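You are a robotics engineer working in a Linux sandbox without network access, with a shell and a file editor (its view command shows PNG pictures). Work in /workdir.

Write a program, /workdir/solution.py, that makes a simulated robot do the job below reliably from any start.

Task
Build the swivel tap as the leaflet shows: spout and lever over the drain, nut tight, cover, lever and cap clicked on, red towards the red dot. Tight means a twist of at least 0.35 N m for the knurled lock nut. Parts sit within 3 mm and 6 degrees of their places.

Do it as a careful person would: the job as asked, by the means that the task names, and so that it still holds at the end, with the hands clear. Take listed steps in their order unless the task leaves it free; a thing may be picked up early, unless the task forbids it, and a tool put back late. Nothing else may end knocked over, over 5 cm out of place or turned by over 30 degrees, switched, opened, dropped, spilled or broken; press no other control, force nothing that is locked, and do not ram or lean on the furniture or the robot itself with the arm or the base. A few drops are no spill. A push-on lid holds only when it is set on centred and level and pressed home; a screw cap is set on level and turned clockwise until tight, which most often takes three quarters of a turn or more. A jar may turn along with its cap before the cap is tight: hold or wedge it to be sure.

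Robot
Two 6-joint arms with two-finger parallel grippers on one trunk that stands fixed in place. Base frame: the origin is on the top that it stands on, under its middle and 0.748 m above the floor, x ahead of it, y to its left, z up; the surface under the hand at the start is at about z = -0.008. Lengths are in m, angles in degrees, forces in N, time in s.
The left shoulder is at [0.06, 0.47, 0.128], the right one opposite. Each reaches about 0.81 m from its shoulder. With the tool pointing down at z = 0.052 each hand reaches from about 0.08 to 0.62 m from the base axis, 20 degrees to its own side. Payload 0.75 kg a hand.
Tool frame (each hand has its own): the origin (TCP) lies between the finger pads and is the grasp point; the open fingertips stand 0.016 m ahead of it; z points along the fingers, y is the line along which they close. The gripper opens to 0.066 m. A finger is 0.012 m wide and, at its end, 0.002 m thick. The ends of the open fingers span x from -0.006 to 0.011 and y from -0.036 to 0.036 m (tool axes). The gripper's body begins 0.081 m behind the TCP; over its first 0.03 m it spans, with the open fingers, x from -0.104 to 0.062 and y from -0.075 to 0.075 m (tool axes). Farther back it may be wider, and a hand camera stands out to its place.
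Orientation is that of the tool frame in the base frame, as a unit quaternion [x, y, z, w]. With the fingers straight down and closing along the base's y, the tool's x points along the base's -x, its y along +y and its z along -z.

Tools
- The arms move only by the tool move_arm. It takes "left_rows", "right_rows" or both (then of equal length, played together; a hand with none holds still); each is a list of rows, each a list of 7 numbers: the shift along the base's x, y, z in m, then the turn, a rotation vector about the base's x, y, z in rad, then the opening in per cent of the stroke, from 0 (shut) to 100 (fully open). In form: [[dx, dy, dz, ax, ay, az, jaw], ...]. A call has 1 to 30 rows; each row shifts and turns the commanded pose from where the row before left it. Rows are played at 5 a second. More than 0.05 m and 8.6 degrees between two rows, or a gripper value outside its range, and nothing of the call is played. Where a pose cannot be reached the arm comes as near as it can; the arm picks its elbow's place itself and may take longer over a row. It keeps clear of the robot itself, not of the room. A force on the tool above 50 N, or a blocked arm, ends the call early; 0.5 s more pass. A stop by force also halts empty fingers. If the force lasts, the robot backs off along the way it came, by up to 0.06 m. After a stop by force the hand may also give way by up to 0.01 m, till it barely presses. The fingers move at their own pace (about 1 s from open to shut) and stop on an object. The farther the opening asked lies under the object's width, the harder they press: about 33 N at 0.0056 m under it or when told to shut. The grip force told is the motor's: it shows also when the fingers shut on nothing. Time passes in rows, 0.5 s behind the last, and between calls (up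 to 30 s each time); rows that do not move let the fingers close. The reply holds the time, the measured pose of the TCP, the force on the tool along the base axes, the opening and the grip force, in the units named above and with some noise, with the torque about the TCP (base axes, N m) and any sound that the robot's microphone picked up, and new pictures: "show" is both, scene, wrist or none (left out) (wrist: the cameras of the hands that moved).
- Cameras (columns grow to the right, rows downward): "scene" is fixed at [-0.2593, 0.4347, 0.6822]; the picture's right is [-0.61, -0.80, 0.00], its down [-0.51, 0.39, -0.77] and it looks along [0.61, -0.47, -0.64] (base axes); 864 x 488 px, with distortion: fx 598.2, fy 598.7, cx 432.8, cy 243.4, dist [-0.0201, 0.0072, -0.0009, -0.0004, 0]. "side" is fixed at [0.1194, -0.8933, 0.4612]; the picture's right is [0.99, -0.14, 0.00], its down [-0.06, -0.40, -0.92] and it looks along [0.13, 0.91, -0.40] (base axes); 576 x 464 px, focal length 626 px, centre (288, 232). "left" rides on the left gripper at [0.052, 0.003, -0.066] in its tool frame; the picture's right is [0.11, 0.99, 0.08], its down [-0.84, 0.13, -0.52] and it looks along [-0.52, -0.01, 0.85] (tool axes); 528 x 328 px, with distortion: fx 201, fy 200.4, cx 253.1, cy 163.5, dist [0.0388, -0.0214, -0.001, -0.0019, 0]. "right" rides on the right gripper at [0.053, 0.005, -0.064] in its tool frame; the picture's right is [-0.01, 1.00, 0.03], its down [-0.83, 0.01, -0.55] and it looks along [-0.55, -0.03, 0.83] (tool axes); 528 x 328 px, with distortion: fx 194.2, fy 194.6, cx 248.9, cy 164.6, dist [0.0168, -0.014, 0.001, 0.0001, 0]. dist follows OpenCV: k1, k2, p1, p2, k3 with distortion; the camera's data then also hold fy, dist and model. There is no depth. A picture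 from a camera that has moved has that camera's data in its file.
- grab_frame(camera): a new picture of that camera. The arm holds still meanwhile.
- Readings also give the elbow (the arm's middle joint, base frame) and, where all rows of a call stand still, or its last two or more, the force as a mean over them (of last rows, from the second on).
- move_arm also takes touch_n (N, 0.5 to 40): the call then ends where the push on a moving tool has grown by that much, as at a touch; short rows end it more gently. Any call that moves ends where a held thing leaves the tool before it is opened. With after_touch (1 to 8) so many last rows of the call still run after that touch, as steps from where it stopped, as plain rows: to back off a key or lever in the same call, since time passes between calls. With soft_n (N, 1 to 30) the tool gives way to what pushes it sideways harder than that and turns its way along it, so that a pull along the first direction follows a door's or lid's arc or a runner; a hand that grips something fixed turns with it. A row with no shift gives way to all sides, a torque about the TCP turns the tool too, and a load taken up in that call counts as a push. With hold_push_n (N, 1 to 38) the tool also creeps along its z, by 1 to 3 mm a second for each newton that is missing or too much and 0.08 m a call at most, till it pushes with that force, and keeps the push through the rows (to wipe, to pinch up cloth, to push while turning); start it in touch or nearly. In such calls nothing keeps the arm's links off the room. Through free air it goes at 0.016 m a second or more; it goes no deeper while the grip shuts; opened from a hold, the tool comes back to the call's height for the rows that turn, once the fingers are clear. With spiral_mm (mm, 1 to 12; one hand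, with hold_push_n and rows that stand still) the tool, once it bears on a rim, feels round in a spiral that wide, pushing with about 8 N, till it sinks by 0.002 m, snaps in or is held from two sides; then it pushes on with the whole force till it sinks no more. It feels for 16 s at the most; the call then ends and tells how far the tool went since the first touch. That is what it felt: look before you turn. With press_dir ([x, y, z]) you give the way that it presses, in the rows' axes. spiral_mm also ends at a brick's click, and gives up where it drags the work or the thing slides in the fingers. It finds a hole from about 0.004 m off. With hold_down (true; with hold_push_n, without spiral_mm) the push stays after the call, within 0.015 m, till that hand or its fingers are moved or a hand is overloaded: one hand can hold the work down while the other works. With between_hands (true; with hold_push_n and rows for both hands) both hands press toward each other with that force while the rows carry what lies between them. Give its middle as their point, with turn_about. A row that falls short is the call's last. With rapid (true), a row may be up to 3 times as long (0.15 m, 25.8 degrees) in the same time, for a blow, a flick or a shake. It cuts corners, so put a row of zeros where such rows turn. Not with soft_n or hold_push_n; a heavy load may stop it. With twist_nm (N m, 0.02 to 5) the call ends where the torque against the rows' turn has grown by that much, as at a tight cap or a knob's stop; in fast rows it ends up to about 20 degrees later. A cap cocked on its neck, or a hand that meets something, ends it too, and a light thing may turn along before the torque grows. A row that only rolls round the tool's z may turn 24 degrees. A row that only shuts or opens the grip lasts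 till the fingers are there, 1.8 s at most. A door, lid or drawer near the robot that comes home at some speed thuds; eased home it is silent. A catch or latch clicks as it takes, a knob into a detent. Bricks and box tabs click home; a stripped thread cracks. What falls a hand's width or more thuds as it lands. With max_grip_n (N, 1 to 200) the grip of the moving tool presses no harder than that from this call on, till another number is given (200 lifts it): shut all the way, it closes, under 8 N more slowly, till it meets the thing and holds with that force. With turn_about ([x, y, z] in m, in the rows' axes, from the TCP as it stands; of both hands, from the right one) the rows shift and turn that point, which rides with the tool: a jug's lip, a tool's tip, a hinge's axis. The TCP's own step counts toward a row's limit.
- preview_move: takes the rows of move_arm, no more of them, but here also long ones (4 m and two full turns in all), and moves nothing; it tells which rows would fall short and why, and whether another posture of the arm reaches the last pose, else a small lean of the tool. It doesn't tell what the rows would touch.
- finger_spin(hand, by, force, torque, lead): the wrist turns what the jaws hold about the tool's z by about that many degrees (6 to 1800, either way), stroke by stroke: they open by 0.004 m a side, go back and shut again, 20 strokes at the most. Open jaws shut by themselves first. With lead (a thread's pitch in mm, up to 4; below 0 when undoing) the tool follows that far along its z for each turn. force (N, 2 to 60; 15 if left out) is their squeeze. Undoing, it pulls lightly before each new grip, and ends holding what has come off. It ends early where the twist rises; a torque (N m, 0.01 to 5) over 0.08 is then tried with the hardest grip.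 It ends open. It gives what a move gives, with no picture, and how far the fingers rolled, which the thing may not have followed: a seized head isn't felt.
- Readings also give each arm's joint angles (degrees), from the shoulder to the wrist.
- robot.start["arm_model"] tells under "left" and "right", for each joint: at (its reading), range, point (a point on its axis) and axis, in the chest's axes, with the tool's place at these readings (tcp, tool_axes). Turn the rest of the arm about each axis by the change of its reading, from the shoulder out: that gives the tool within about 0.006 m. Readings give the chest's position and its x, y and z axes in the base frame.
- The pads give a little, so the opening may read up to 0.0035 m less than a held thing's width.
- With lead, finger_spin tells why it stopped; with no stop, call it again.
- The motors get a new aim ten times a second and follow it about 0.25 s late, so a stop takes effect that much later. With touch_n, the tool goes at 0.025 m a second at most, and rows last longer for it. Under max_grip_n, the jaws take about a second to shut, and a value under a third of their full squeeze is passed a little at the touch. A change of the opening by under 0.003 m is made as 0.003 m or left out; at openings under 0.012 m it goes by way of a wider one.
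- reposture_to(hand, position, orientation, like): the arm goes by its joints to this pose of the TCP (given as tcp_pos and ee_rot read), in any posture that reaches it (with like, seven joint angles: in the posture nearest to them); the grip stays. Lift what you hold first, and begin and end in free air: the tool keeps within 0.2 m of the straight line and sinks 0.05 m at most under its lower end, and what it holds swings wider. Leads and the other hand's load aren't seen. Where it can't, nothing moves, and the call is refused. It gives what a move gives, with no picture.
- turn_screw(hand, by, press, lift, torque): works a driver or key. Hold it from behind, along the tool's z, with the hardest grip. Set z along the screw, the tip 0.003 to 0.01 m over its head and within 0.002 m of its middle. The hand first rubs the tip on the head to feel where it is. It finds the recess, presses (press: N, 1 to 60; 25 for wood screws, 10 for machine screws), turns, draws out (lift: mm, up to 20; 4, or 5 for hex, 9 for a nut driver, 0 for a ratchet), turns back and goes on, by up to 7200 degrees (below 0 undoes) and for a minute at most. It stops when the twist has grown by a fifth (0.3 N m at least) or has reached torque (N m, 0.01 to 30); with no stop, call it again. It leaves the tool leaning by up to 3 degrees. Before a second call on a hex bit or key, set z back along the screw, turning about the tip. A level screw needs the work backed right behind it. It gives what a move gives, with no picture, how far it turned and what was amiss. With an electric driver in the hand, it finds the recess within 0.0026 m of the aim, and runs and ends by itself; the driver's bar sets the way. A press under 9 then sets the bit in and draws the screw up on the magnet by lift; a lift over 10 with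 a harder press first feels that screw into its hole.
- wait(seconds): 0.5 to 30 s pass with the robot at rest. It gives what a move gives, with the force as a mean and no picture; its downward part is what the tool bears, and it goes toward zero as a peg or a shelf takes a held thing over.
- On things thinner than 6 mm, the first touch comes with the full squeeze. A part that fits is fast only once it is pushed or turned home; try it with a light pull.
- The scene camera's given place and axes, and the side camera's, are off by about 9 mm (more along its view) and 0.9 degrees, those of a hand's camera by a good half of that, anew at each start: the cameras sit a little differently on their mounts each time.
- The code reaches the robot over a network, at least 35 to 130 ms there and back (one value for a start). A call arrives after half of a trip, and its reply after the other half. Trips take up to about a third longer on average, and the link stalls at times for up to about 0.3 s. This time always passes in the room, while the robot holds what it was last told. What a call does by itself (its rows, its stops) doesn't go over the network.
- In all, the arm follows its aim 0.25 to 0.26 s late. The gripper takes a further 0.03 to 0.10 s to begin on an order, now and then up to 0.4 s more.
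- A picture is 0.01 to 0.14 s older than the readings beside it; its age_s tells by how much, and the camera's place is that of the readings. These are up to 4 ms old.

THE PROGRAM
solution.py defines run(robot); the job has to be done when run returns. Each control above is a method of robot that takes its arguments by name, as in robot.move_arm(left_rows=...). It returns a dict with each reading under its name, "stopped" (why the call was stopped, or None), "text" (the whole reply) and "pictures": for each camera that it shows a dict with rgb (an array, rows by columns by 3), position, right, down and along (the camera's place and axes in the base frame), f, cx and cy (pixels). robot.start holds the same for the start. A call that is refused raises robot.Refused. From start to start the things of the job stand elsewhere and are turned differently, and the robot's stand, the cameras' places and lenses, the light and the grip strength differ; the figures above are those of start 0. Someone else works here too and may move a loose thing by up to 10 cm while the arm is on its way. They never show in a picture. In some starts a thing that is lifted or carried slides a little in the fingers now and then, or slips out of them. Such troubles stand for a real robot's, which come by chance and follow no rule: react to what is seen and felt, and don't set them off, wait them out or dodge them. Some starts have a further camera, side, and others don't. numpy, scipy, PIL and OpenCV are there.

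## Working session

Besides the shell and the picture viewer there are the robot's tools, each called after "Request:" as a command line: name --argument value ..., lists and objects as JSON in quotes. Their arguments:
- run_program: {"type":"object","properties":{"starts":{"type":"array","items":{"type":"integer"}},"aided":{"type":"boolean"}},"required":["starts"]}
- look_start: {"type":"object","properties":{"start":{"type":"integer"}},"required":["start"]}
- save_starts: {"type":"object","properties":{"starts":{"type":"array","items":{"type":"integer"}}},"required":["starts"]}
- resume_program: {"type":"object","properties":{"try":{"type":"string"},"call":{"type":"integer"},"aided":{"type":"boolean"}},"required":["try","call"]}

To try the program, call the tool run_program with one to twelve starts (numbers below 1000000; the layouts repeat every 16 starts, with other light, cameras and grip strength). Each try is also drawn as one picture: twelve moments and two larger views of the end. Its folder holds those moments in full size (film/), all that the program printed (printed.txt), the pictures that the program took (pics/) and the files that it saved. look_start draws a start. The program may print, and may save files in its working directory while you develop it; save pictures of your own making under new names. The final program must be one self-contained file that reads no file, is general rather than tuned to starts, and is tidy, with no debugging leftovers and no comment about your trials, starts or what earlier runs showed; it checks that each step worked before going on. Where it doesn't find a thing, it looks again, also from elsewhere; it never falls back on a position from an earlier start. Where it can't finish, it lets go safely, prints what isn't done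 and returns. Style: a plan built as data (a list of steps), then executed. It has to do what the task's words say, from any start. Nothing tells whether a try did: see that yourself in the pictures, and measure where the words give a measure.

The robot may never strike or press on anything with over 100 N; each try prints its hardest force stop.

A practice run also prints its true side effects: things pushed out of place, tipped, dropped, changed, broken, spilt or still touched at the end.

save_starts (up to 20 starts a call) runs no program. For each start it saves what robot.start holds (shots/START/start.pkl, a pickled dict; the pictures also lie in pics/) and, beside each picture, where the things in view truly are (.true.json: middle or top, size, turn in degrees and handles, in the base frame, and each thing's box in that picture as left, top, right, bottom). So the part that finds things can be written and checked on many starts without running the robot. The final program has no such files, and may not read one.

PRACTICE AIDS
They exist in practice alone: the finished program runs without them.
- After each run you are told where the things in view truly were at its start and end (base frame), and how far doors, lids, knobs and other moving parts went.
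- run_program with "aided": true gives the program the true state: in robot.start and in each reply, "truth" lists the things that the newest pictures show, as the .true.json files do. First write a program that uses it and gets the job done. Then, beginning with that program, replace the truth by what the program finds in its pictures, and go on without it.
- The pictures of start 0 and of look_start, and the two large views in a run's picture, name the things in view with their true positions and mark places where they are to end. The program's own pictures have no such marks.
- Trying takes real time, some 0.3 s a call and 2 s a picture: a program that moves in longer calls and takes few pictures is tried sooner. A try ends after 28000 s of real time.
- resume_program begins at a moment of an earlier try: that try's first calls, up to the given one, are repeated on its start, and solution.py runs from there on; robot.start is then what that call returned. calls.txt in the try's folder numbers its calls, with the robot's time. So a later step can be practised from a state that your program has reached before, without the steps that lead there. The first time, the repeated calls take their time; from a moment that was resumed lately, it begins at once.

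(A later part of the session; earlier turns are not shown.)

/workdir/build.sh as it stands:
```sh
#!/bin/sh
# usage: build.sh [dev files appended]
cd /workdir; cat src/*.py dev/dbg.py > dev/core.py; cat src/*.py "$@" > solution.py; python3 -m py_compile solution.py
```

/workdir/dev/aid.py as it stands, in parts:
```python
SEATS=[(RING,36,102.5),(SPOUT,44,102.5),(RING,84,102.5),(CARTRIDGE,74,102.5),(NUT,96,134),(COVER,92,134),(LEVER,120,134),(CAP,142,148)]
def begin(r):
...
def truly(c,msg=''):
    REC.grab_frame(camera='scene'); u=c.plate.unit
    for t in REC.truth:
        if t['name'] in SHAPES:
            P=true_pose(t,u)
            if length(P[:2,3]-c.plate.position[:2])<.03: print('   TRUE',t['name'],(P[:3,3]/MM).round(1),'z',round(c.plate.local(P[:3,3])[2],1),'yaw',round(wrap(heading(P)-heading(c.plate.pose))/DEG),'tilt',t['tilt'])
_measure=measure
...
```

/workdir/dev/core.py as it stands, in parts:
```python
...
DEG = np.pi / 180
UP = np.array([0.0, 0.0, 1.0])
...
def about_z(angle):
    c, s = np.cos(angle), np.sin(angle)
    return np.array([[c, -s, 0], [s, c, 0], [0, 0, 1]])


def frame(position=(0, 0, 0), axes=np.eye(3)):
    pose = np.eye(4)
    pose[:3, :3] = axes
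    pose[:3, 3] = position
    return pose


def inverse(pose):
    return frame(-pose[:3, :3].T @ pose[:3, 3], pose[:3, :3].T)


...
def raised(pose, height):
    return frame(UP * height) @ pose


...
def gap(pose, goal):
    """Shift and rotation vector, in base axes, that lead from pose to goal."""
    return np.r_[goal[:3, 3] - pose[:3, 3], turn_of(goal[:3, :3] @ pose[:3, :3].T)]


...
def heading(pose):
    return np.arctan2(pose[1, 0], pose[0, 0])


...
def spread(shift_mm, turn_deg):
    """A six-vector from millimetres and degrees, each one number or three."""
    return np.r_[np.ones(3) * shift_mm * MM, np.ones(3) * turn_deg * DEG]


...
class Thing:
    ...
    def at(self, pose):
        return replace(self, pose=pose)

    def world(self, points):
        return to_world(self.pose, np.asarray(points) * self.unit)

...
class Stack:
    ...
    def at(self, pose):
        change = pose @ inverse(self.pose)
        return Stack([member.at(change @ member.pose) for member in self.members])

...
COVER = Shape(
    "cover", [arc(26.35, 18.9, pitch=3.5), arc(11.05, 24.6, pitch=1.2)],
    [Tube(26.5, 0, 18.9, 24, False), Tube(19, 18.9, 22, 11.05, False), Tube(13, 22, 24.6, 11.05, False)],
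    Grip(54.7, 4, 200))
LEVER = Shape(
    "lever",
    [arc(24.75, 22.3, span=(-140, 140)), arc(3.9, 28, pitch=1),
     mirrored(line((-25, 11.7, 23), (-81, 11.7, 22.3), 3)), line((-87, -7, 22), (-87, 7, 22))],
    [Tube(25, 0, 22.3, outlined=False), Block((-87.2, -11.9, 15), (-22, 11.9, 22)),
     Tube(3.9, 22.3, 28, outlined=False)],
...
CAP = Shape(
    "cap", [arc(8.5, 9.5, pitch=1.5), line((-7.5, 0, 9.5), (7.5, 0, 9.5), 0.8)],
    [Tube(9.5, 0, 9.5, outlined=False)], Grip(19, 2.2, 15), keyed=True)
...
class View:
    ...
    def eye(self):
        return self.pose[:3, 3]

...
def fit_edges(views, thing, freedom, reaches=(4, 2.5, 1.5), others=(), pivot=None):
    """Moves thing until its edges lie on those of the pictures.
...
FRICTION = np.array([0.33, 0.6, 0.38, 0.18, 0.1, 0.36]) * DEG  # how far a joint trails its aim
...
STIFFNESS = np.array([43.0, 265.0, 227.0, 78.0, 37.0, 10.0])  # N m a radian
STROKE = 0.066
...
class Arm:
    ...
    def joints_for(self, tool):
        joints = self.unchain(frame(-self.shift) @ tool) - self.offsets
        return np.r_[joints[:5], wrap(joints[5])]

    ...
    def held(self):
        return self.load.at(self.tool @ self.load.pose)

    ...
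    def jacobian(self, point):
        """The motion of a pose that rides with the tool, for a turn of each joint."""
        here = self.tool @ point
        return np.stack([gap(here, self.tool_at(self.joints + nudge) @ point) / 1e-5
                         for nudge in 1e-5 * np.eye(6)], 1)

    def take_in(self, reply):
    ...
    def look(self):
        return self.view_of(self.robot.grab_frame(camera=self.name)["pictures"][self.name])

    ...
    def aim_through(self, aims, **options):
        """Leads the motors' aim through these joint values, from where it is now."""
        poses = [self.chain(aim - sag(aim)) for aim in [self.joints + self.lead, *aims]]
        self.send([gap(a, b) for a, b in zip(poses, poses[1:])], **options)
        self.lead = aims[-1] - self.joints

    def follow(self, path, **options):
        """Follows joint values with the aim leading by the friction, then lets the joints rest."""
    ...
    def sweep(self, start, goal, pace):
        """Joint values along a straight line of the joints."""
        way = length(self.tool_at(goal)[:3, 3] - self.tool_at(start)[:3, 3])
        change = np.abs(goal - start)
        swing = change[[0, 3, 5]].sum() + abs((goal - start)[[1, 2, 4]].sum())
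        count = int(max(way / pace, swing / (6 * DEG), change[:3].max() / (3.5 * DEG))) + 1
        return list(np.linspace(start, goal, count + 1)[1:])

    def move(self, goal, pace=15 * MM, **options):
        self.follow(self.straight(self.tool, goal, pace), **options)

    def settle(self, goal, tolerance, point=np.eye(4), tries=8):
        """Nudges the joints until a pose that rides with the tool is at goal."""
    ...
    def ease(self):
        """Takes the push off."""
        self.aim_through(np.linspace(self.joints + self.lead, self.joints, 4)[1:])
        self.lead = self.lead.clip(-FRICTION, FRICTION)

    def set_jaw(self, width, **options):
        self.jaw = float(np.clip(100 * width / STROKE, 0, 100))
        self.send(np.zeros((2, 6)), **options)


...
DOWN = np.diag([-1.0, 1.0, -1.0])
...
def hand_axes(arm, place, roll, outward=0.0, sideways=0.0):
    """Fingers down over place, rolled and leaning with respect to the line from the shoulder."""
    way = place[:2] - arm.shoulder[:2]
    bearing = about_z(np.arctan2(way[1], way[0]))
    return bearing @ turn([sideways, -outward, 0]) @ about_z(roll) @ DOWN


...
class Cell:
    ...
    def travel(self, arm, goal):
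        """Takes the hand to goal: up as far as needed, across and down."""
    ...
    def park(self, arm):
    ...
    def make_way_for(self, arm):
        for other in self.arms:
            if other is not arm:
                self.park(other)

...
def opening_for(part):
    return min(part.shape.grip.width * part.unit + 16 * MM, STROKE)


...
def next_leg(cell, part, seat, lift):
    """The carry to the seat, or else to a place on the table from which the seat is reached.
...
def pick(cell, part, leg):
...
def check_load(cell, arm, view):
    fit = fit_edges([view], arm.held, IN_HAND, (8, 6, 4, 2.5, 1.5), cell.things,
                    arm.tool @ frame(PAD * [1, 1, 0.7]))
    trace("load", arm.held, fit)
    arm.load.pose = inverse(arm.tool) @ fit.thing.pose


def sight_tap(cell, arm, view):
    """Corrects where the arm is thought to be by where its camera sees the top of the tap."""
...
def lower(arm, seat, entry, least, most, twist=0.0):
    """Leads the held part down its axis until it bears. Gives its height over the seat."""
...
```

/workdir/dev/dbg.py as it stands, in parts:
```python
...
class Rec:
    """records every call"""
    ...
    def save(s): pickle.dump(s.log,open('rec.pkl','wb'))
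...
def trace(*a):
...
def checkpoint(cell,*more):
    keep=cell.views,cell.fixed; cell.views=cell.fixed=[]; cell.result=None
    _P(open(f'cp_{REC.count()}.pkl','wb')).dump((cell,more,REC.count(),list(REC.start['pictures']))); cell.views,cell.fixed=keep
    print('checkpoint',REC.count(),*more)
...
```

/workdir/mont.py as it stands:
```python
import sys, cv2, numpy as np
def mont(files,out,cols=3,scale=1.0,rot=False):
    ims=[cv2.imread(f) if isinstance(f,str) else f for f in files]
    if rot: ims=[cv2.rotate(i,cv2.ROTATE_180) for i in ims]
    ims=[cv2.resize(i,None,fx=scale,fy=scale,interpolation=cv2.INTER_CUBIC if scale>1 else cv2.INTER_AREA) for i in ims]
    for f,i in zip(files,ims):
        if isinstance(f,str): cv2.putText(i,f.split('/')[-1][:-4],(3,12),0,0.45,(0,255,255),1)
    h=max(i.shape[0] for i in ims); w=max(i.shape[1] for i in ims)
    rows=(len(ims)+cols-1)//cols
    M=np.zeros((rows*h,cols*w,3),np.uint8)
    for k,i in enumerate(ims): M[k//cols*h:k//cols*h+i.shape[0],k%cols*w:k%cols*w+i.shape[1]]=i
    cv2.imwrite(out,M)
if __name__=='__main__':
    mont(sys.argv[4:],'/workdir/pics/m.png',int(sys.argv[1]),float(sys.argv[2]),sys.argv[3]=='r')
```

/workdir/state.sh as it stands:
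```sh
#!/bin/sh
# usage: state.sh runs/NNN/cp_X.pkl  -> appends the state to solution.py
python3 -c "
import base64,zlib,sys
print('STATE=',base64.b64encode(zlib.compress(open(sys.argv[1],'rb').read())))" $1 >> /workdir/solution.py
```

Request:
resume_program --try "012_start10" --call 270 --aided true

```text
start 10: the program ran to its end; ended at 548 s after 12 calls; force stops 0; side effects: mx nut is still touched; picture: runs/014_start10/film.png
truly, at the start (base frame, m): slide ring middle [0.186, 0.22, -0.005], turned 97.0 degrees; chrome spout middle [0.416, 0.19, 0.01], turned -88.0 degrees; slide ring middle [0.348, 0.388, -0.005], turned -43.0 degrees; tap cartridge middle [0.106, -0.229, 0.02], turned 123.0 degrees; knurled lock nut middle [0.298, -0.164, -0.001], turned 41.0 degrees; dome cover middle [0.289, -0.239, 0.003], turned 167.0 degrees; tap lever middle [0.388, -0.297, 0.005], turned 77.0 degrees; index cap middle [0.2, -0.189, -0.004], turned -71.0 degrees; leaflet middle [0.594, -0.092, 0.126], turned -100.0 degrees
truly, at the end (base frame, m): slide ring middle [0.33, 0.033, 0.037], turned -114.0 degrees; chrome spout middle [0.28, 0.04, 0.059], turned -98.0 degrees; slide ring middle [0.329, 0.033, 0.083], turned 51.0 degrees; tap cartridge middle [0.328, 0.034, 0.097], turned -101.0 degrees; knurled lock nut middle [0.33, 0.034, 0.101], turned -150.0 degrees; dome cover middle [0.289, -0.239, 0.003], turned 167.0 degrees; tap lever middle [0.388, -0.297, 0.005], turned 77.0 degrees; index cap middle [0.2, -0.189, -0.004], turned -71.0 degrees; leaflet middle [0.594, -0.092, 0.126], turned -100.0 degrees
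truly, parts that move: plumbing toolbox lid turns from 0 (shut) to 105 (open) degrees: -0 at the start, -0 to -0 on the way, -0 at the end
true-est [-1. -5. -5.] yaw -0 tilt 7
true-est [-0. -2. -7.] yaw -0 tilt 0
true-est [-0. -1. -6.] yaw -0 tilt 0
[281] r w41.8 g31 F[2. 3. 2.]
   TRUE slide ring [330.  33.  34.] z 36.1 yaw -15 tilt 0
   TRUE chrome spout [330.1  33.   38. ] z 40.4 yaw 1 tilt 2
   TRUE slide ring [329.  33.  78.] z 83.2 yaw 150 tilt 2
   TRUE tap cartridge [329.7  33.7  69. ] z 73.6 yaw -2 tilt 0
   TRUE knurled lock nut [330.  34.  94.] z 100.4 yaw -51 tilt 0
```

```bash
cd /workdir && rm pics/m.png; python3 mont.py 5 0.9 n runs/014*/snap*
```

```text
(no output)
```

View /workdir/pics/m.png

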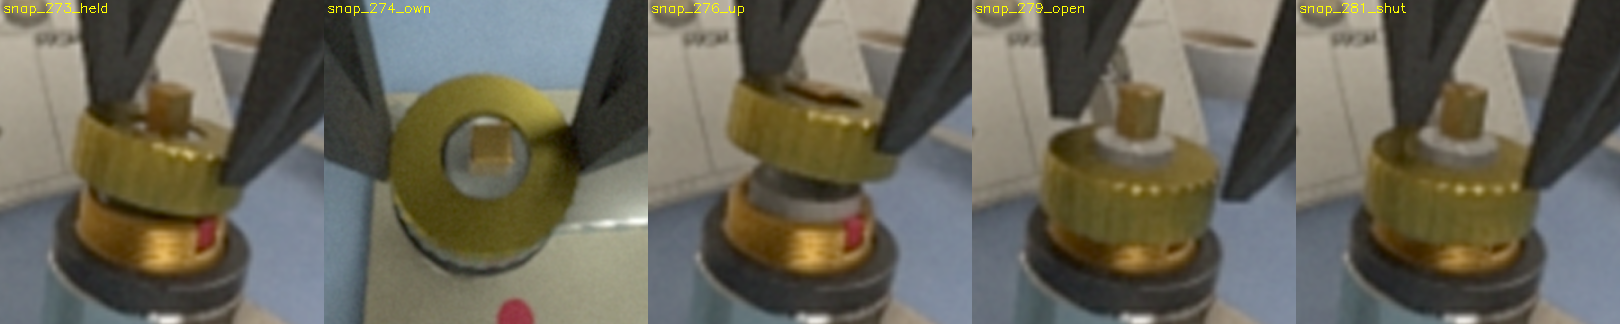

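```bash
cd /workdir && cat > dev/e8.py <<'EOF'
def run(robot):
    r=Rec(robot)
    try:
        c,i=begin(r); u=c.plate.unit; arm=[a for a in c.arms if a.load][0]
        arm.set_jaw(0.06); nut=arm.load.at(raised(c.plate.pose,100.5*u)); arm.load=None; c.built.append(nut)
        arm.move(raised(arm.tool,0.05)); arm=c.arms[0]; c.make_way_for(arm)
        axes=hand_axes(arm,nut.position,0); g=frame(nut.world([0,0,2])+UP*0.016,axes)
        c.travel(arm,raised(g,0.04)); sight_tap(c,arm,arm.look()); arm.move(g,0.006); arm.settle(g,spread(.6,.5)); sight_tap(c,arm,arm.look()); trace(gap(arm.tool,g))
        checkpoint(c,i)
        for k in range(3):
            rep=arm.take_in(r.finger_spin(hand=arm.name,by=720,force=15,torque=0.5,lead=1.5)); trace(gap(arm.tool,g),arm,arm.torque,rep['stopped'],rep['time_s']); truly(c)
    finally: r.save()
EOF
sed -i "s/if length(P\[:2,3\]-c.plate.position\[:2\])<.03: print/if length(P[:2,3]-c.plate.position[:2])<.03 and (msg or P[2,3]>.06 and 'ring' not in t['name']): print/" dev/aid.py
./build.sh dev/dbg.py dev/aid.py dev/e8.py; ./state.sh runs/012_start10/cp_270.pkl
```

```text
(no output)
```

Request:
resume_program --try "012_start10" --call 270 --aided true

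```text
start 10: the program ran to its end; ended at 741 s after 20 calls; force stops 0; side effects: mx ring0 is still touched; mx spout is still touched; mx cart is still touched; picture: runs/015_start10/film.png
truly, at the start (base frame, m): slide ring middle [0.186, 0.22, -0.005], turned 97.0 degrees; chrome spout middle [0.416, 0.19, 0.01], turned -88.0 degrees; slide ring middle [0.348, 0.388, -0.005], turned -43.0 degrees; tap cartridge middle [0.106, -0.229, 0.02], turned 123.0 degrees; knurled lock nut middle [0.298, -0.164, -0.001], turned 41.0 degrees; dome cover middle [0.289, -0.239, 0.003], turned 167.0 degrees; tap lever middle [0.388, -0.297, 0.005], turned 77.0 degrees; index cap middle [0.2, -0.189, -0.004], turned -71.0 degrees; leaflet middle [0.594, -0.092, 0.126], turned -100.0 degrees
truly, at the end (base frame, m): 
truly, parts that move: plumbing toolbox lid turns from 0 (shut) to 105 (open) degrees: -0 at the start, -0 to -0 on the way, -0 at the end
[276] tap [0.1 0.7 0.8] 0.663 510 0.234
[284] tap [-0.2 -0.2  0.1] 0.768 487 0.175
[284] [-0.1 0.4 -0.1 | 0.0 0.1 0.2]
checkpoint 284 4
   [285]>> fingers rolled: 171.0 | strokes: 5
[285] [-1.1 0.8 28.9 | -1.2 -2.1 175.2] l w65.4 g0 F[ 2. -3.  2.] [0.05 0.08 0.09] None 630
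   TRUE tap cartridge [329.7  32.7  69. ] z 73.6 yaw -2 tilt 0
   TRUE knurled lock nut [330.  34.  94.] z 100.4 yaw -52 tilt 0
   [287]>> fingers rolled: 3.0 | strokes: 3 | stopped: the arm has no room for the strokes
[287] [-2.5 2.8 51.9 | -1.5 -4.4 176.0] l w48.6 g15 F[ 3. -5.  5.] [0.09 0.13 0.03] the arm has no room for the strokes 687
   TRUE tap cartridge [329.7  32.7  69. ] z 73.6 yaw -2 tilt 0
   TRUE knurled lock nut [330.  34.  94.] z 100.4 yaw -52 tilt 0
   [289]>> fingers rolled: 3.0 | strokes: 3 | stopped: the arm has no room for the strokes
[289] [-2.1 3.5 61.0 | -1.9 -7.0 176.5] l w49.3 g14 F[ 2. -5.  4.] [-0.03  0.27  0.03] the arm has no room for the strokes 741
   TRUE tap cartridge [329.7  32.7  69. ] z 73.6 yaw -2 tilt 0
   TRUE knurled lock nut [330.  34.  94.] z 100.4 yaw -52 tilt 0
```

```bash
cd /workdir && cat > dev/e8.py <<'EOF'
def run(robot):
    r=Rec(robot)
    try:
        c,i=begin(r); u=c.plate.unit; arm=c.arms[0]; nut=c.built[-1]
        def st():
            arm.look(); t=[t for t in r.truth if 'nut' in t['name']][0]
            return t['yaw'],t['centre'][2],t['tilt']
        for stroke in range(3):
            q=arm.joints.copy(); q[5]=-165*DEG; arm.follow(arm.sweep(arm.joints,q,0.03))
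            g=frame(nut.world([0,0,2-stroke])+UP*0.016,about_z(heading(arm.tool)+np.pi)@DOWN); arm.settle(g,spread(.6,.5))
            arm.set_jaw(0,max_grip_n=200); trace('shut',gap(arm.tool,g),arm,st()); done=False
            for k in range(11):
                P=[g@frame(axes=about_z((30*k+5*j+5)*DEG)) for j in range(6)]; J=arm.jacobian(np.eye(4))
                aims=[arm.joints_for(p)-3*J[2]/STIFFNESS+FRICTION*[0,0,0,0,0,1] for p in P]
                try: arm.aim_through(aims+aims[-1:]*3,twist_nm=0.6)
                except Blocked as e: print(e); done=True
                trace(gap(arm.tool,P[-1]),arm,float(arm.torque[2]),st() if k%3==0 or done else '')
                if done: break
            if not done: arm.ease()
            arm.set_jaw(0.06)
            if done: break
        checkpoint(c,i); truly(c)
    finally: r.save()
EOF
./build.sh dev/dbg.py dev/aid.py dev/e8.py; ./state.sh runs/015_start10/cp_284.pkl
```

```text
(no output)
```

Request:
resume_program --try "015_start10" --call 284 --aided true

```text
start 10: the program crashed; ended at 583 s after 12 calls; force stops 0; side effects: mx nut is still touched; picture: runs/016_start10/film.png
truly, at the start (base frame, m): slide ring middle [0.186, 0.22, -0.005], turned 97.0 degrees; chrome spout middle [0.416, 0.19, 0.01], turned -88.0 degrees; slide ring middle [0.348, 0.388, -0.005], turned -43.0 degrees; tap cartridge middle [0.106, -0.229, 0.02], turned 123.0 degrees; knurled lock nut middle [0.298, -0.164, -0.001], turned 41.0 degrees; dome cover middle [0.289, -0.239, 0.003], turned 167.0 degrees; tap lever middle [0.388, -0.297, 0.005], turned 77.0 degrees; index cap middle [0.2, -0.189, -0.004], turned -71.0 degrees; leaflet middle [0.594, -0.092, 0.126], turned -100.0 degrees
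truly, at the end (base frame, m): 
truly, parts that move: plumbing toolbox lid turns from 0 (shut) to 105 (open) degrees: -0 at the start, -0 to -0 on the way, -0 at the end
Traceback (most recent call last):
  File "solution.py", line 1322, in run
    arm.set_jaw(0,max_grip_n=200); trace('shut',gap(arm.tool,g),arm,st()); done=False
                                                                    ~~^^
  File "solution.py", line 1317, in st
    arm.look(); t=[t for t in r.truth if 'nut' in t['name']][0]
                  ~~~~~~~~~~~~~~~~~~~~~~~~~~~~~~~~~~~~~~~~~~^^^
IndexError: list index out of range
```

```bash
cd /workdir && head -n -12 runs/016*/printed.txt
```

```text
(no output)
```

```bash
cd /workdir && sed -i "s/arm.look(); t=\[t for t in r.truth if 'nut' in t\['name'\]\]\[0\]/r.grab_frame(camera='scene'); T=[t for t in r.truth if 'nut' in t['name']]/; s/return t\['yaw'\],t\['centre'\]\[2\],t\['tilt'\]/return [(t['yaw'],t['centre'][2],t['tilt']) for t in T]/" dev/e8.py; ./build.sh dev/dbg.py dev/aid.py dev/e8.py; ./state.sh runs/015_start10/cp_284.pkl
```

```text
(no output)
```

Request:
resume_program --try "015_start10" --call 284 --aided true

```text
start 10: the program ran to its end; ended at 711 s after 81 calls; force stops 0; side effects: the hand isn't clear of mx ring1; picture: runs/017_start10/film.png
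truly, at the start (base frame, m): slide ring middle [0.186, 0.22, -0.005], turned 97.0 degrees; chrome spout middle [0.416, 0.19, 0.01], turned -88.0 degrees; slide ring middle [0.348, 0.388, -0.005], turned -43.0 degrees; tap cartridge middle [0.106, -0.229, 0.02], turned 123.0 degrees; knurled lock nut middle [0.298, -0.164, -0.001], turned 41.0 degrees; dome cover middle [0.289, -0.239, 0.003], turned 167.0 degrees; tap lever middle [0.388, -0.297, 0.005], turned 77.0 degrees; index cap middle [0.2, -0.189, -0.004], turned -71.0 degrees; leaflet middle [0.594, -0.092, 0.126], turned -100.0 degrees
truly, at the end (base frame, m): 
0 | 0.1 0.1 0.2] l w41.9 g30 F[-1.  0.  1.] 0.07 []
[295] [0.1 -0.5 -0.9 | 0.1 0.0 -0.1] l w41.9 g31 F[ 1. -1.  1.] 0.11 
[296] [0.2 -0.7 -0.8 | 0.1 -0.2 0.1] l w41.9 g31 F[-1.  0.  1.] 0.13 
[298] [0.2 -0.8 -0.6 | 0.0 -0.1 0.0] l w41.9 g31 F[-1.  1.  1.] 0.13 []
[299] [-0.2 -0.9 -0.7 | -0.2 -0.3 -0.0] l w41.9 g30 F[-2.  2.  0.] 0.09 
[300] [-0.3 -0.9 -0.6 | -0.4 -0.2 -0.1] l w41.9 g31 F[-6.  7.  1.] 0.13 
[302] [-0.5 -1.0 -0.4 | -0.6 -0.0 -0.3] l w41.9 g31 F[-3.  5. -0.] 0.12 []
[303] [-0.6 -0.8 -0.3 | -0.7 0.2 -0.1] l w41.9 g31 F[-1.  0.  0.] 0.1 
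[304] [-0.6 -0.7 -0.2 | -0.6 0.2 -0.1] l w41.9 g31 F[ 1. -2.  3.] 0.09 
[306] [-0.6 -0.6 -0.1 | -0.4 0.3 -0.3] l w41.9 g30 F[-0.  1. -1.] 0.11 []
[307] [-0.4 -0.2 0.1 | -0.4 0.3 -0.2] l w41.9 g31 F[ 1. -2. -0.] 0.08 
[321] shut [-0.1 -0.7 0.9 | -0.2 0.1 -0.0] l w42.2 g31 F[-1.  0.  0.] []
[323] [-0.2 -0.7 1.0 | -0.1 0.1 -0.5] l w42.2 g31 F[ 0. -0. -0.] 0.11 []
[324] [-0.1 -0.6 1.2 | -0.1 0.1 -0.2] l w42.2 g31 F[-0.  0.  0.] 0.15 
[325] [-0.1 -0.6 1.3 | -0.0 0.2 -0.2] l w42.2 g31 F[ 1. -3.  0.] 0.09 
[327] [-0.1 -0.6 1.4 | -0.0 0.2 -0.3] l w42.2 g31 F[ 4. -8.  4.] 0.11 []
[328] [-0.2 -0.7 1.6 | 0.1 0.3 -0.5] l w42.2 g31 F[ 6. -7.  5.] 0.12 
[329] [-0.1 -0.7 1.8 | 0.2 0.2 -0.1] l w42.2 g31 F[ 4. -8.  5.] 0.08 
[331] [-0.1 -0.8 1.9 | 0.2 0.2 -0.2] l w42.2 g31 F[ 4. -6.  2.] 0.12 []
[332] [-0.1 -0.8 1.9 | 0.2 -0.0 -0.5] l w42.2 g31 F[ 5. -8.  2.] 0.09 
[333] [-0.2 -0.8 2.0 | 0.1 -0.0 -0.2] l w42.2 g31 F[ 2. -4.  0.] 0.09 
[335] [-0.3 -0.7 2.2 | 0.2 -0.0 -0.6] l w42.2 g31 F[1. 0. 1.] 0.12 []
[336] [-0.4 -0.7 2.3 | 0.2 -0.1 -0.4] l w42.2 g30 F[-2.  4. -0.] 0.07 
[347] shut [-0.4 -0.6 0.0 | 0.1 0.1 -0.1] l w42.7 g31 F[ 2. -3. -0.] []
[349] [-0.4 -0.5 0.2 | 0.2 -0.0 -0.3] l w42.7 g31 F[ 1.  1. -0.] 0.13 []
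[350] [-0.3 -0.6 0.4 | -0.0 0.1 -0.1] l w42.7 g31 F[ 2. -2.  0.] 0.11 
[351] [-0.2 -0.7 0.5 | -0.1 0.1 -0.3] l w42.7 g30 F[-1.  1. -0.] 0.11 
[353] [-0.1 -0.7 0.6 | -0.1 0.1 -0.0] l w42.7 g31 F[ 2. -6.  6.] 0.13 []
[354] [-0.1 -0.5 1.1 | 0.2 0.4 -0.1] l w42.7 g31 F[ 5. -4.  6.] 0.1 
[355] [-0.1 -0.5 1.1 | 0.3 0.2 -0.4] l w42.7 g31 F[ 2. -1.  0.] 0.1 
[357] [-0.1 -0.5 1.3 | 0.3 0.3 -0.3] l w42.7 g31 F[ 3. -4.  3.] 0.1 []
[358] [-0.2 -0.5 1.3 | 0.5 0.1 -0.3] l w42.7 g31 F[ 2. -2.  0.] 0.17 
[359] [-0.3 -0.5 1.5 | 0.4 -0.0 -0.4] l w42.7 g31 F[ 1. -0. -0.] 0.11 
[361] [-0.3 -0.6 1.1 | 0.2 -0.3 -0.9] l w42.9 g31 F[-0.  0. -0.] 0.41 []
[362] [-0.9 -0.1 1.2 | 0.1 -0.3 -1.5] l w42.6 g30 F[-1. -1.  0.] 0.69 
checkpoint 364 4
```

```bash
cd /workdir && head -n -20 runs/017*/printed.txt
```

```text
[292] shut [-0.1 -0.4 -1.1 | 0.1 0.0 -0.0] l w41.9 g31 F[ 1. -2. -0.] []
[294] [-0.0 -0.5 -1.0 | 0.1 0.1 0.2] l w41.9 g30 F[-1.  0.  1.] 0.07 []
[295] [0.1 -0.5 -0.9 | 0.1 0.0 -0.1] l w41.9 g31 F[ 1. -1.  1.] 0.11 
[296] [0.2 -0.7 -0.8 | 0.1 -0.2 0.1] l w41.9 g31 F[-1.  0.  1.] 0.13 
[298] [0.2 -0.8 -0.6 | 0.0 -0.1 0.0] l w41.9 g31 F[-1.  1.  1.] 0.13 []
[299] [-0.2 -0.9 -0.7 | -0.2 -0.3 -0.0] l w41.9 g30 F[-2.  2.  0.] 0.09 
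[300] [-0.3 -0.9 -0.6 | -0.4 -0.2 -0.1] l w41.9 g31 F[-6.  7.  1.] 0.13 
[302] [-0.5 -1.0 -0.4 | -0.6 -0.0 -0.3] l w41.9 g31 F[-3.  5. -0.] 0.12 []
[303] [-0.6 -0.8 -0.3 | -0.7 0.2 -0.1] l w41.9 g31 F[-1.  0.  0.] 0.1 
[304] [-0.6 -0.7 -0.2 | -0.6 0.2 -0.1] l w41.9 g31 F[ 1. -2.  3.] 0.09 
[306] [-0.6 -0.6 -0.1 | -0.4 0.3 -0.3] l w41.9 g30 F[-0.  1. -1.] 0.11 []
[307] [-0.4 -0.2 0.1 | -0.4 0.3 -0.2] l w41.9 g31 F[ 1. -2. -0.] 0.08 
[321] shut [-0.1 -0.7 0.9 | -0.2 0.1 -0.0] l w42.2 g31 F[-1.  0.  0.] []
[323] [-0.2 -0.7 1.0 | -0.1 0.1 -0.5] l w42.2 g31 F[ 0. -0. -0.] 0.11 []
[324] [-0.1 -0.6 1.2 | -0.1 0.1 -0.2] l w42.2 g31 F[-0.  0.  0.] 0.15 
[325] [-0.1 -0.6 1.3 | -0.0 0.2 -0.2] l w42.2 g31 F[ 1. -3.  0.] 0.09 
[327] [-0.1 -0.6 1.4 | -0.0 0.2 -0.3] l w42.2 g31 F[ 4. -8.  4.] 0.11 []
```

```bash
cd /workdir && cat > dev/e9.py <<'EOF'
ENTRY={COVER:111.5,LEVER:134,CAP:148}
def run(robot):
    r=Rec(robot)
    try:
        c,i0=begin(r); u=c.plate.unit
        if i0==4:
            c.built[-1].pose=raised(c.plate.pose,96.3*u); a=c.arms[0]; a.move(raised(a.tool,0.06)); a.set_jaw(STROKE); i0=5; c.park(a); truly(c)
        for i,(sh,z,top) in list(enumerate(SEATS))[i0:6]:
            checkpoint(c,i)
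            part=[t for t in c.loose if t.shape is sh][0]
            for k in range(3):
                leg,direct=next_leg(c,part,raised(c.plate.pose,z*u),(top-z+14)*u); arm=leg.arm
                print('==',sh.name,arm.name,leg.cost,direct)
                try: pick(c,part,leg); break
                except KeyError: pass
            seat=leg.goal
            c.travel(arm,raised(seat,(top-z+14)*u)@inverse(arm.load.pose))
            v=arm.look(); sight_tap(c,arm,v); check_load(c,arm,v); e=(ENTRY[sh]-z)*u
            arm.settle(raised(seat,(top-z+8)*u),spread((.8,.8,3),1),arm.load.pose)
            arm.move(raised(seat,e+.008)@inverse(arm.load.pose),0.005)
            arm.settle(raised(seat,e+.008),spread((.6,.6,2),1),arm.load.pose); trace('over',gap(arm.held.pose,seat),arm)
            v=arm.look(); sight_tap(c,arm,v); check_load(c,arm,v)
            checkpoint(c,i)
            lower(arm,seat,e,25,25,3*DEG*sh.keyed)
            v=arm.look(); sight_tap(c,arm,v); check_load(c,arm,v)
            arm.set_jaw(opening_for(part)); c.built.append(arm.held); arm.load=None
            arm.move(raised(arm.tool,(top-z+20)*u)); arm.set_jaw(STROKE); v=arm.look()
            trace('after',c.built[-1],fit_edges([v],c.built[-1],spread(2,2),others=[c.plate])); truly(c)
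        checkpoint(c,i+1)
    finally: r.save()
EOF
./build.sh dev/dbg.py dev/aid.py dev/e9.py; ./state.sh runs/017_start10/cp_364.pkl
```

```text
(no output)
```

Request:
resume_program --try "017_start10" --call 364 --aided true

```text
start 10: the program crashed; ended at 1145 s after 234 calls; force stops 0; side effects: the hand isn't clear of mx dome; picture: runs/018_start10/film.png
truly, at the start (base frame, m): slide ring middle [0.186, 0.22, -0.005], turned 97.0 degrees; chrome spout middle [0.416, 0.19, 0.01], turned -88.0 degrees; slide ring middle [0.348, 0.388, -0.005], turned -43.0 degrees; tap cartridge middle [0.106, -0.229, 0.02], turned 123.0 degrees; knurled lock nut middle [0.298, -0.164, -0.001], turned 41.0 degrees; dome cover middle [0.289, -0.239, 0.003], turned 167.0 degrees; tap lever middle [0.388, -0.297, 0.005], turned 77.0 degrees; index cap middle [0.2, -0.189, -0.004], turned -71.0 degrees; leaflet middle [0.594, -0.092, 0.126], turned -100.0 degrees
truly, at the end (base frame, m): slide ring middle [0.33, 0.033, 0.037], turned -114.0 degrees; chrome spout middle [0.28, 0.04, 0.059], turned -98.0 degrees; slide ring middle [0.329, 0.033, 0.083], turned 51.0 degrees; tap cartridge middle [0.328, 0.034, 0.097], turned -102.0 degrees; knurled lock nut middle [0.33, 0.034, 0.097], turned -34.0 degrees; dome cover middle [0.329, 0.034, 0.104], turned -53.0 degrees; tap lever middle [0.388, -0.297, 0.005], turned 77.0 degrees; index cap middle [0.2, -0.189, -0.004], turned -71.0 degrees; leaflet middle [0.594, -0.092, 0.126], turned -100.0 degrees; plumbing toolbox lid middle [0.668, 0.424, 0.151], turned to -0.0 degrees (shut 0.0, open 105.0)
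truly, parts that move: plumbing toolbox lid turns from 0 (shut) to 105 (open) degrees: -0 at the start, -0 to -0 on the way, -0 at the end
[578] down 1 8 [-1.6 -2.6 -26.1 | -0.6 0.2 -0.8] [-1.  -0.4] r w49.1 g29 F[-3. -9. -1.]
[579] down 1 9 [1.2 -1.0 -25.5 | -0.1 -0.4 -0.9] [ 1.  -0.4] r w49.1 g29 F[-3. -7. -1.]
[580] down 1 10 [-0.3 -1.0 -24.5 | -0.1 -0.0 -0.8] [-0.5  1.1] r w49.1 g29 F[-0. -0.  1.]
[581] down 1 11 [0.1 -2.4 -24.3 | -0.3 -0.2 -0.9] [-0.4 -1.2] r w49.1 g29 F[-3. -8. -2.]
[582] down 1 12 [0.2 -1.9 -23.6 | -0.4 -0.2 -0.8] [1.1 0.7] r w49.1 g29 F[-2. -5.  1.]
[583] down 1 13 [-0.6 -2.3 -24.6 | -0.4 0.2 -0.9] [-1.4  0.3] r w49.1 g29 F[-2. -4. -1.]
[584] down 1 14 [0.9 -2.3 -24.5 | -0.2 -0.3 -0.9] [ 0.8 -1.2] r w49.1 g29 F[ -4. -10.  -1.]
[585] down 1 15 [0.5 -1.1 -24.7 | 0.1 -0.2 -1.0] [0.2 1.5] r w49.1 g29 F[-0. -1. -0.]
[586] down 1 16 [-1.6 -4.3 -25.5 | -0.9 0.3 -1.0] [-1.2 -1. ] r w49.1 g29 F[-0.  0.  1.]
[587] down 1 17 [2.2 -0.6 -25.0 | 0.1 -0.7 -1.0] [ 1.6 -0.1] r w49.1 g29 F[-1. -3. -1.]
[588] down 1 18 [-0.8 0.0 -24.7 | 0.2 0.1 -1.0] [-1.2  1.2] r w49.1 g29 F[-3. -5. -1.]
[589] down 1 19 [-0.2 -3.5 -25.0 | -0.6 -0.1 -1.0] [ 0.1 -1.7] r w49.1 g29 F[-3. -3. -0.]
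[590] down 1 20 [0.6 -1.4 -26.5 | -0.1 -0.3 -1.1] [1.1 1.3] r w49.1 g29 F[-2. -2.  0.]
[591] down 1 21 [-1.8 -3.5 -29.3 | -0.6 0.3 -1.0] [-1.8 -0.2] r w49.1 g30 F[0. 2. 2.]
[592] down 1 22 [2.3 -1.5 -29.8 | -0.0 -0.8 -1.0] [ 1.5 -1.1] r w49.1 g29 F[-3. -8. -1.]
[593] down 1 23 [-0.3 0.5 -30.0 | 0.5 -0.1 -1.0] [-0.4  1.8] r w49.1 g29 F[-1. -4. -1.]
[594] down 1 24 [-1.6 -5.0 -32.5 | -1.0 0.4 -1.0] [-1.  -1.7] r w49.1 g29 F[2. 4. 2.]
[595] down 1 25 [2.5 -0.2 -33.3 | 0.2 -0.8 -0.9] [1.9 0.6] r w49.1 g29 F[ -5. -10.  -2.]
[597] tap [-0.5 -0.1  1.1] 0.695 298 0.921
[597] load cover [-1.8 -1.9 -0.4 | -9.8 4.3 1.1] 0.29/90 lean 10.4 true-est [ 3. -4. -8.] yaw 0 tilt 4
Traceback (most recent call last):
  File "solution.py", line 1338, in run
    arm.move(raised(arm.tool,(top-z+20)*u)); arm.set_jaw(STROKE); v=arm.look()
    ~~~~~~~~^^^^^^^^^^^^^^^^^^^^^^^^^^^^^^^
  File "solution.py", line 764, in move
    self.follow(self.straight(self.tool, goal, pace), **options)
                ~~~~~~~~~~~~~^^^^^^^^^^^^^^^^^^^^^^^
  File "solution.py", line 752, in straight
    raise Trouble(f"the {self.name} arm cannot reach {np.round(goal[:3, 3], 3)}")
<run_path>.Trouble: the right arm cannot reach [0.325 0.042 0.204]
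```

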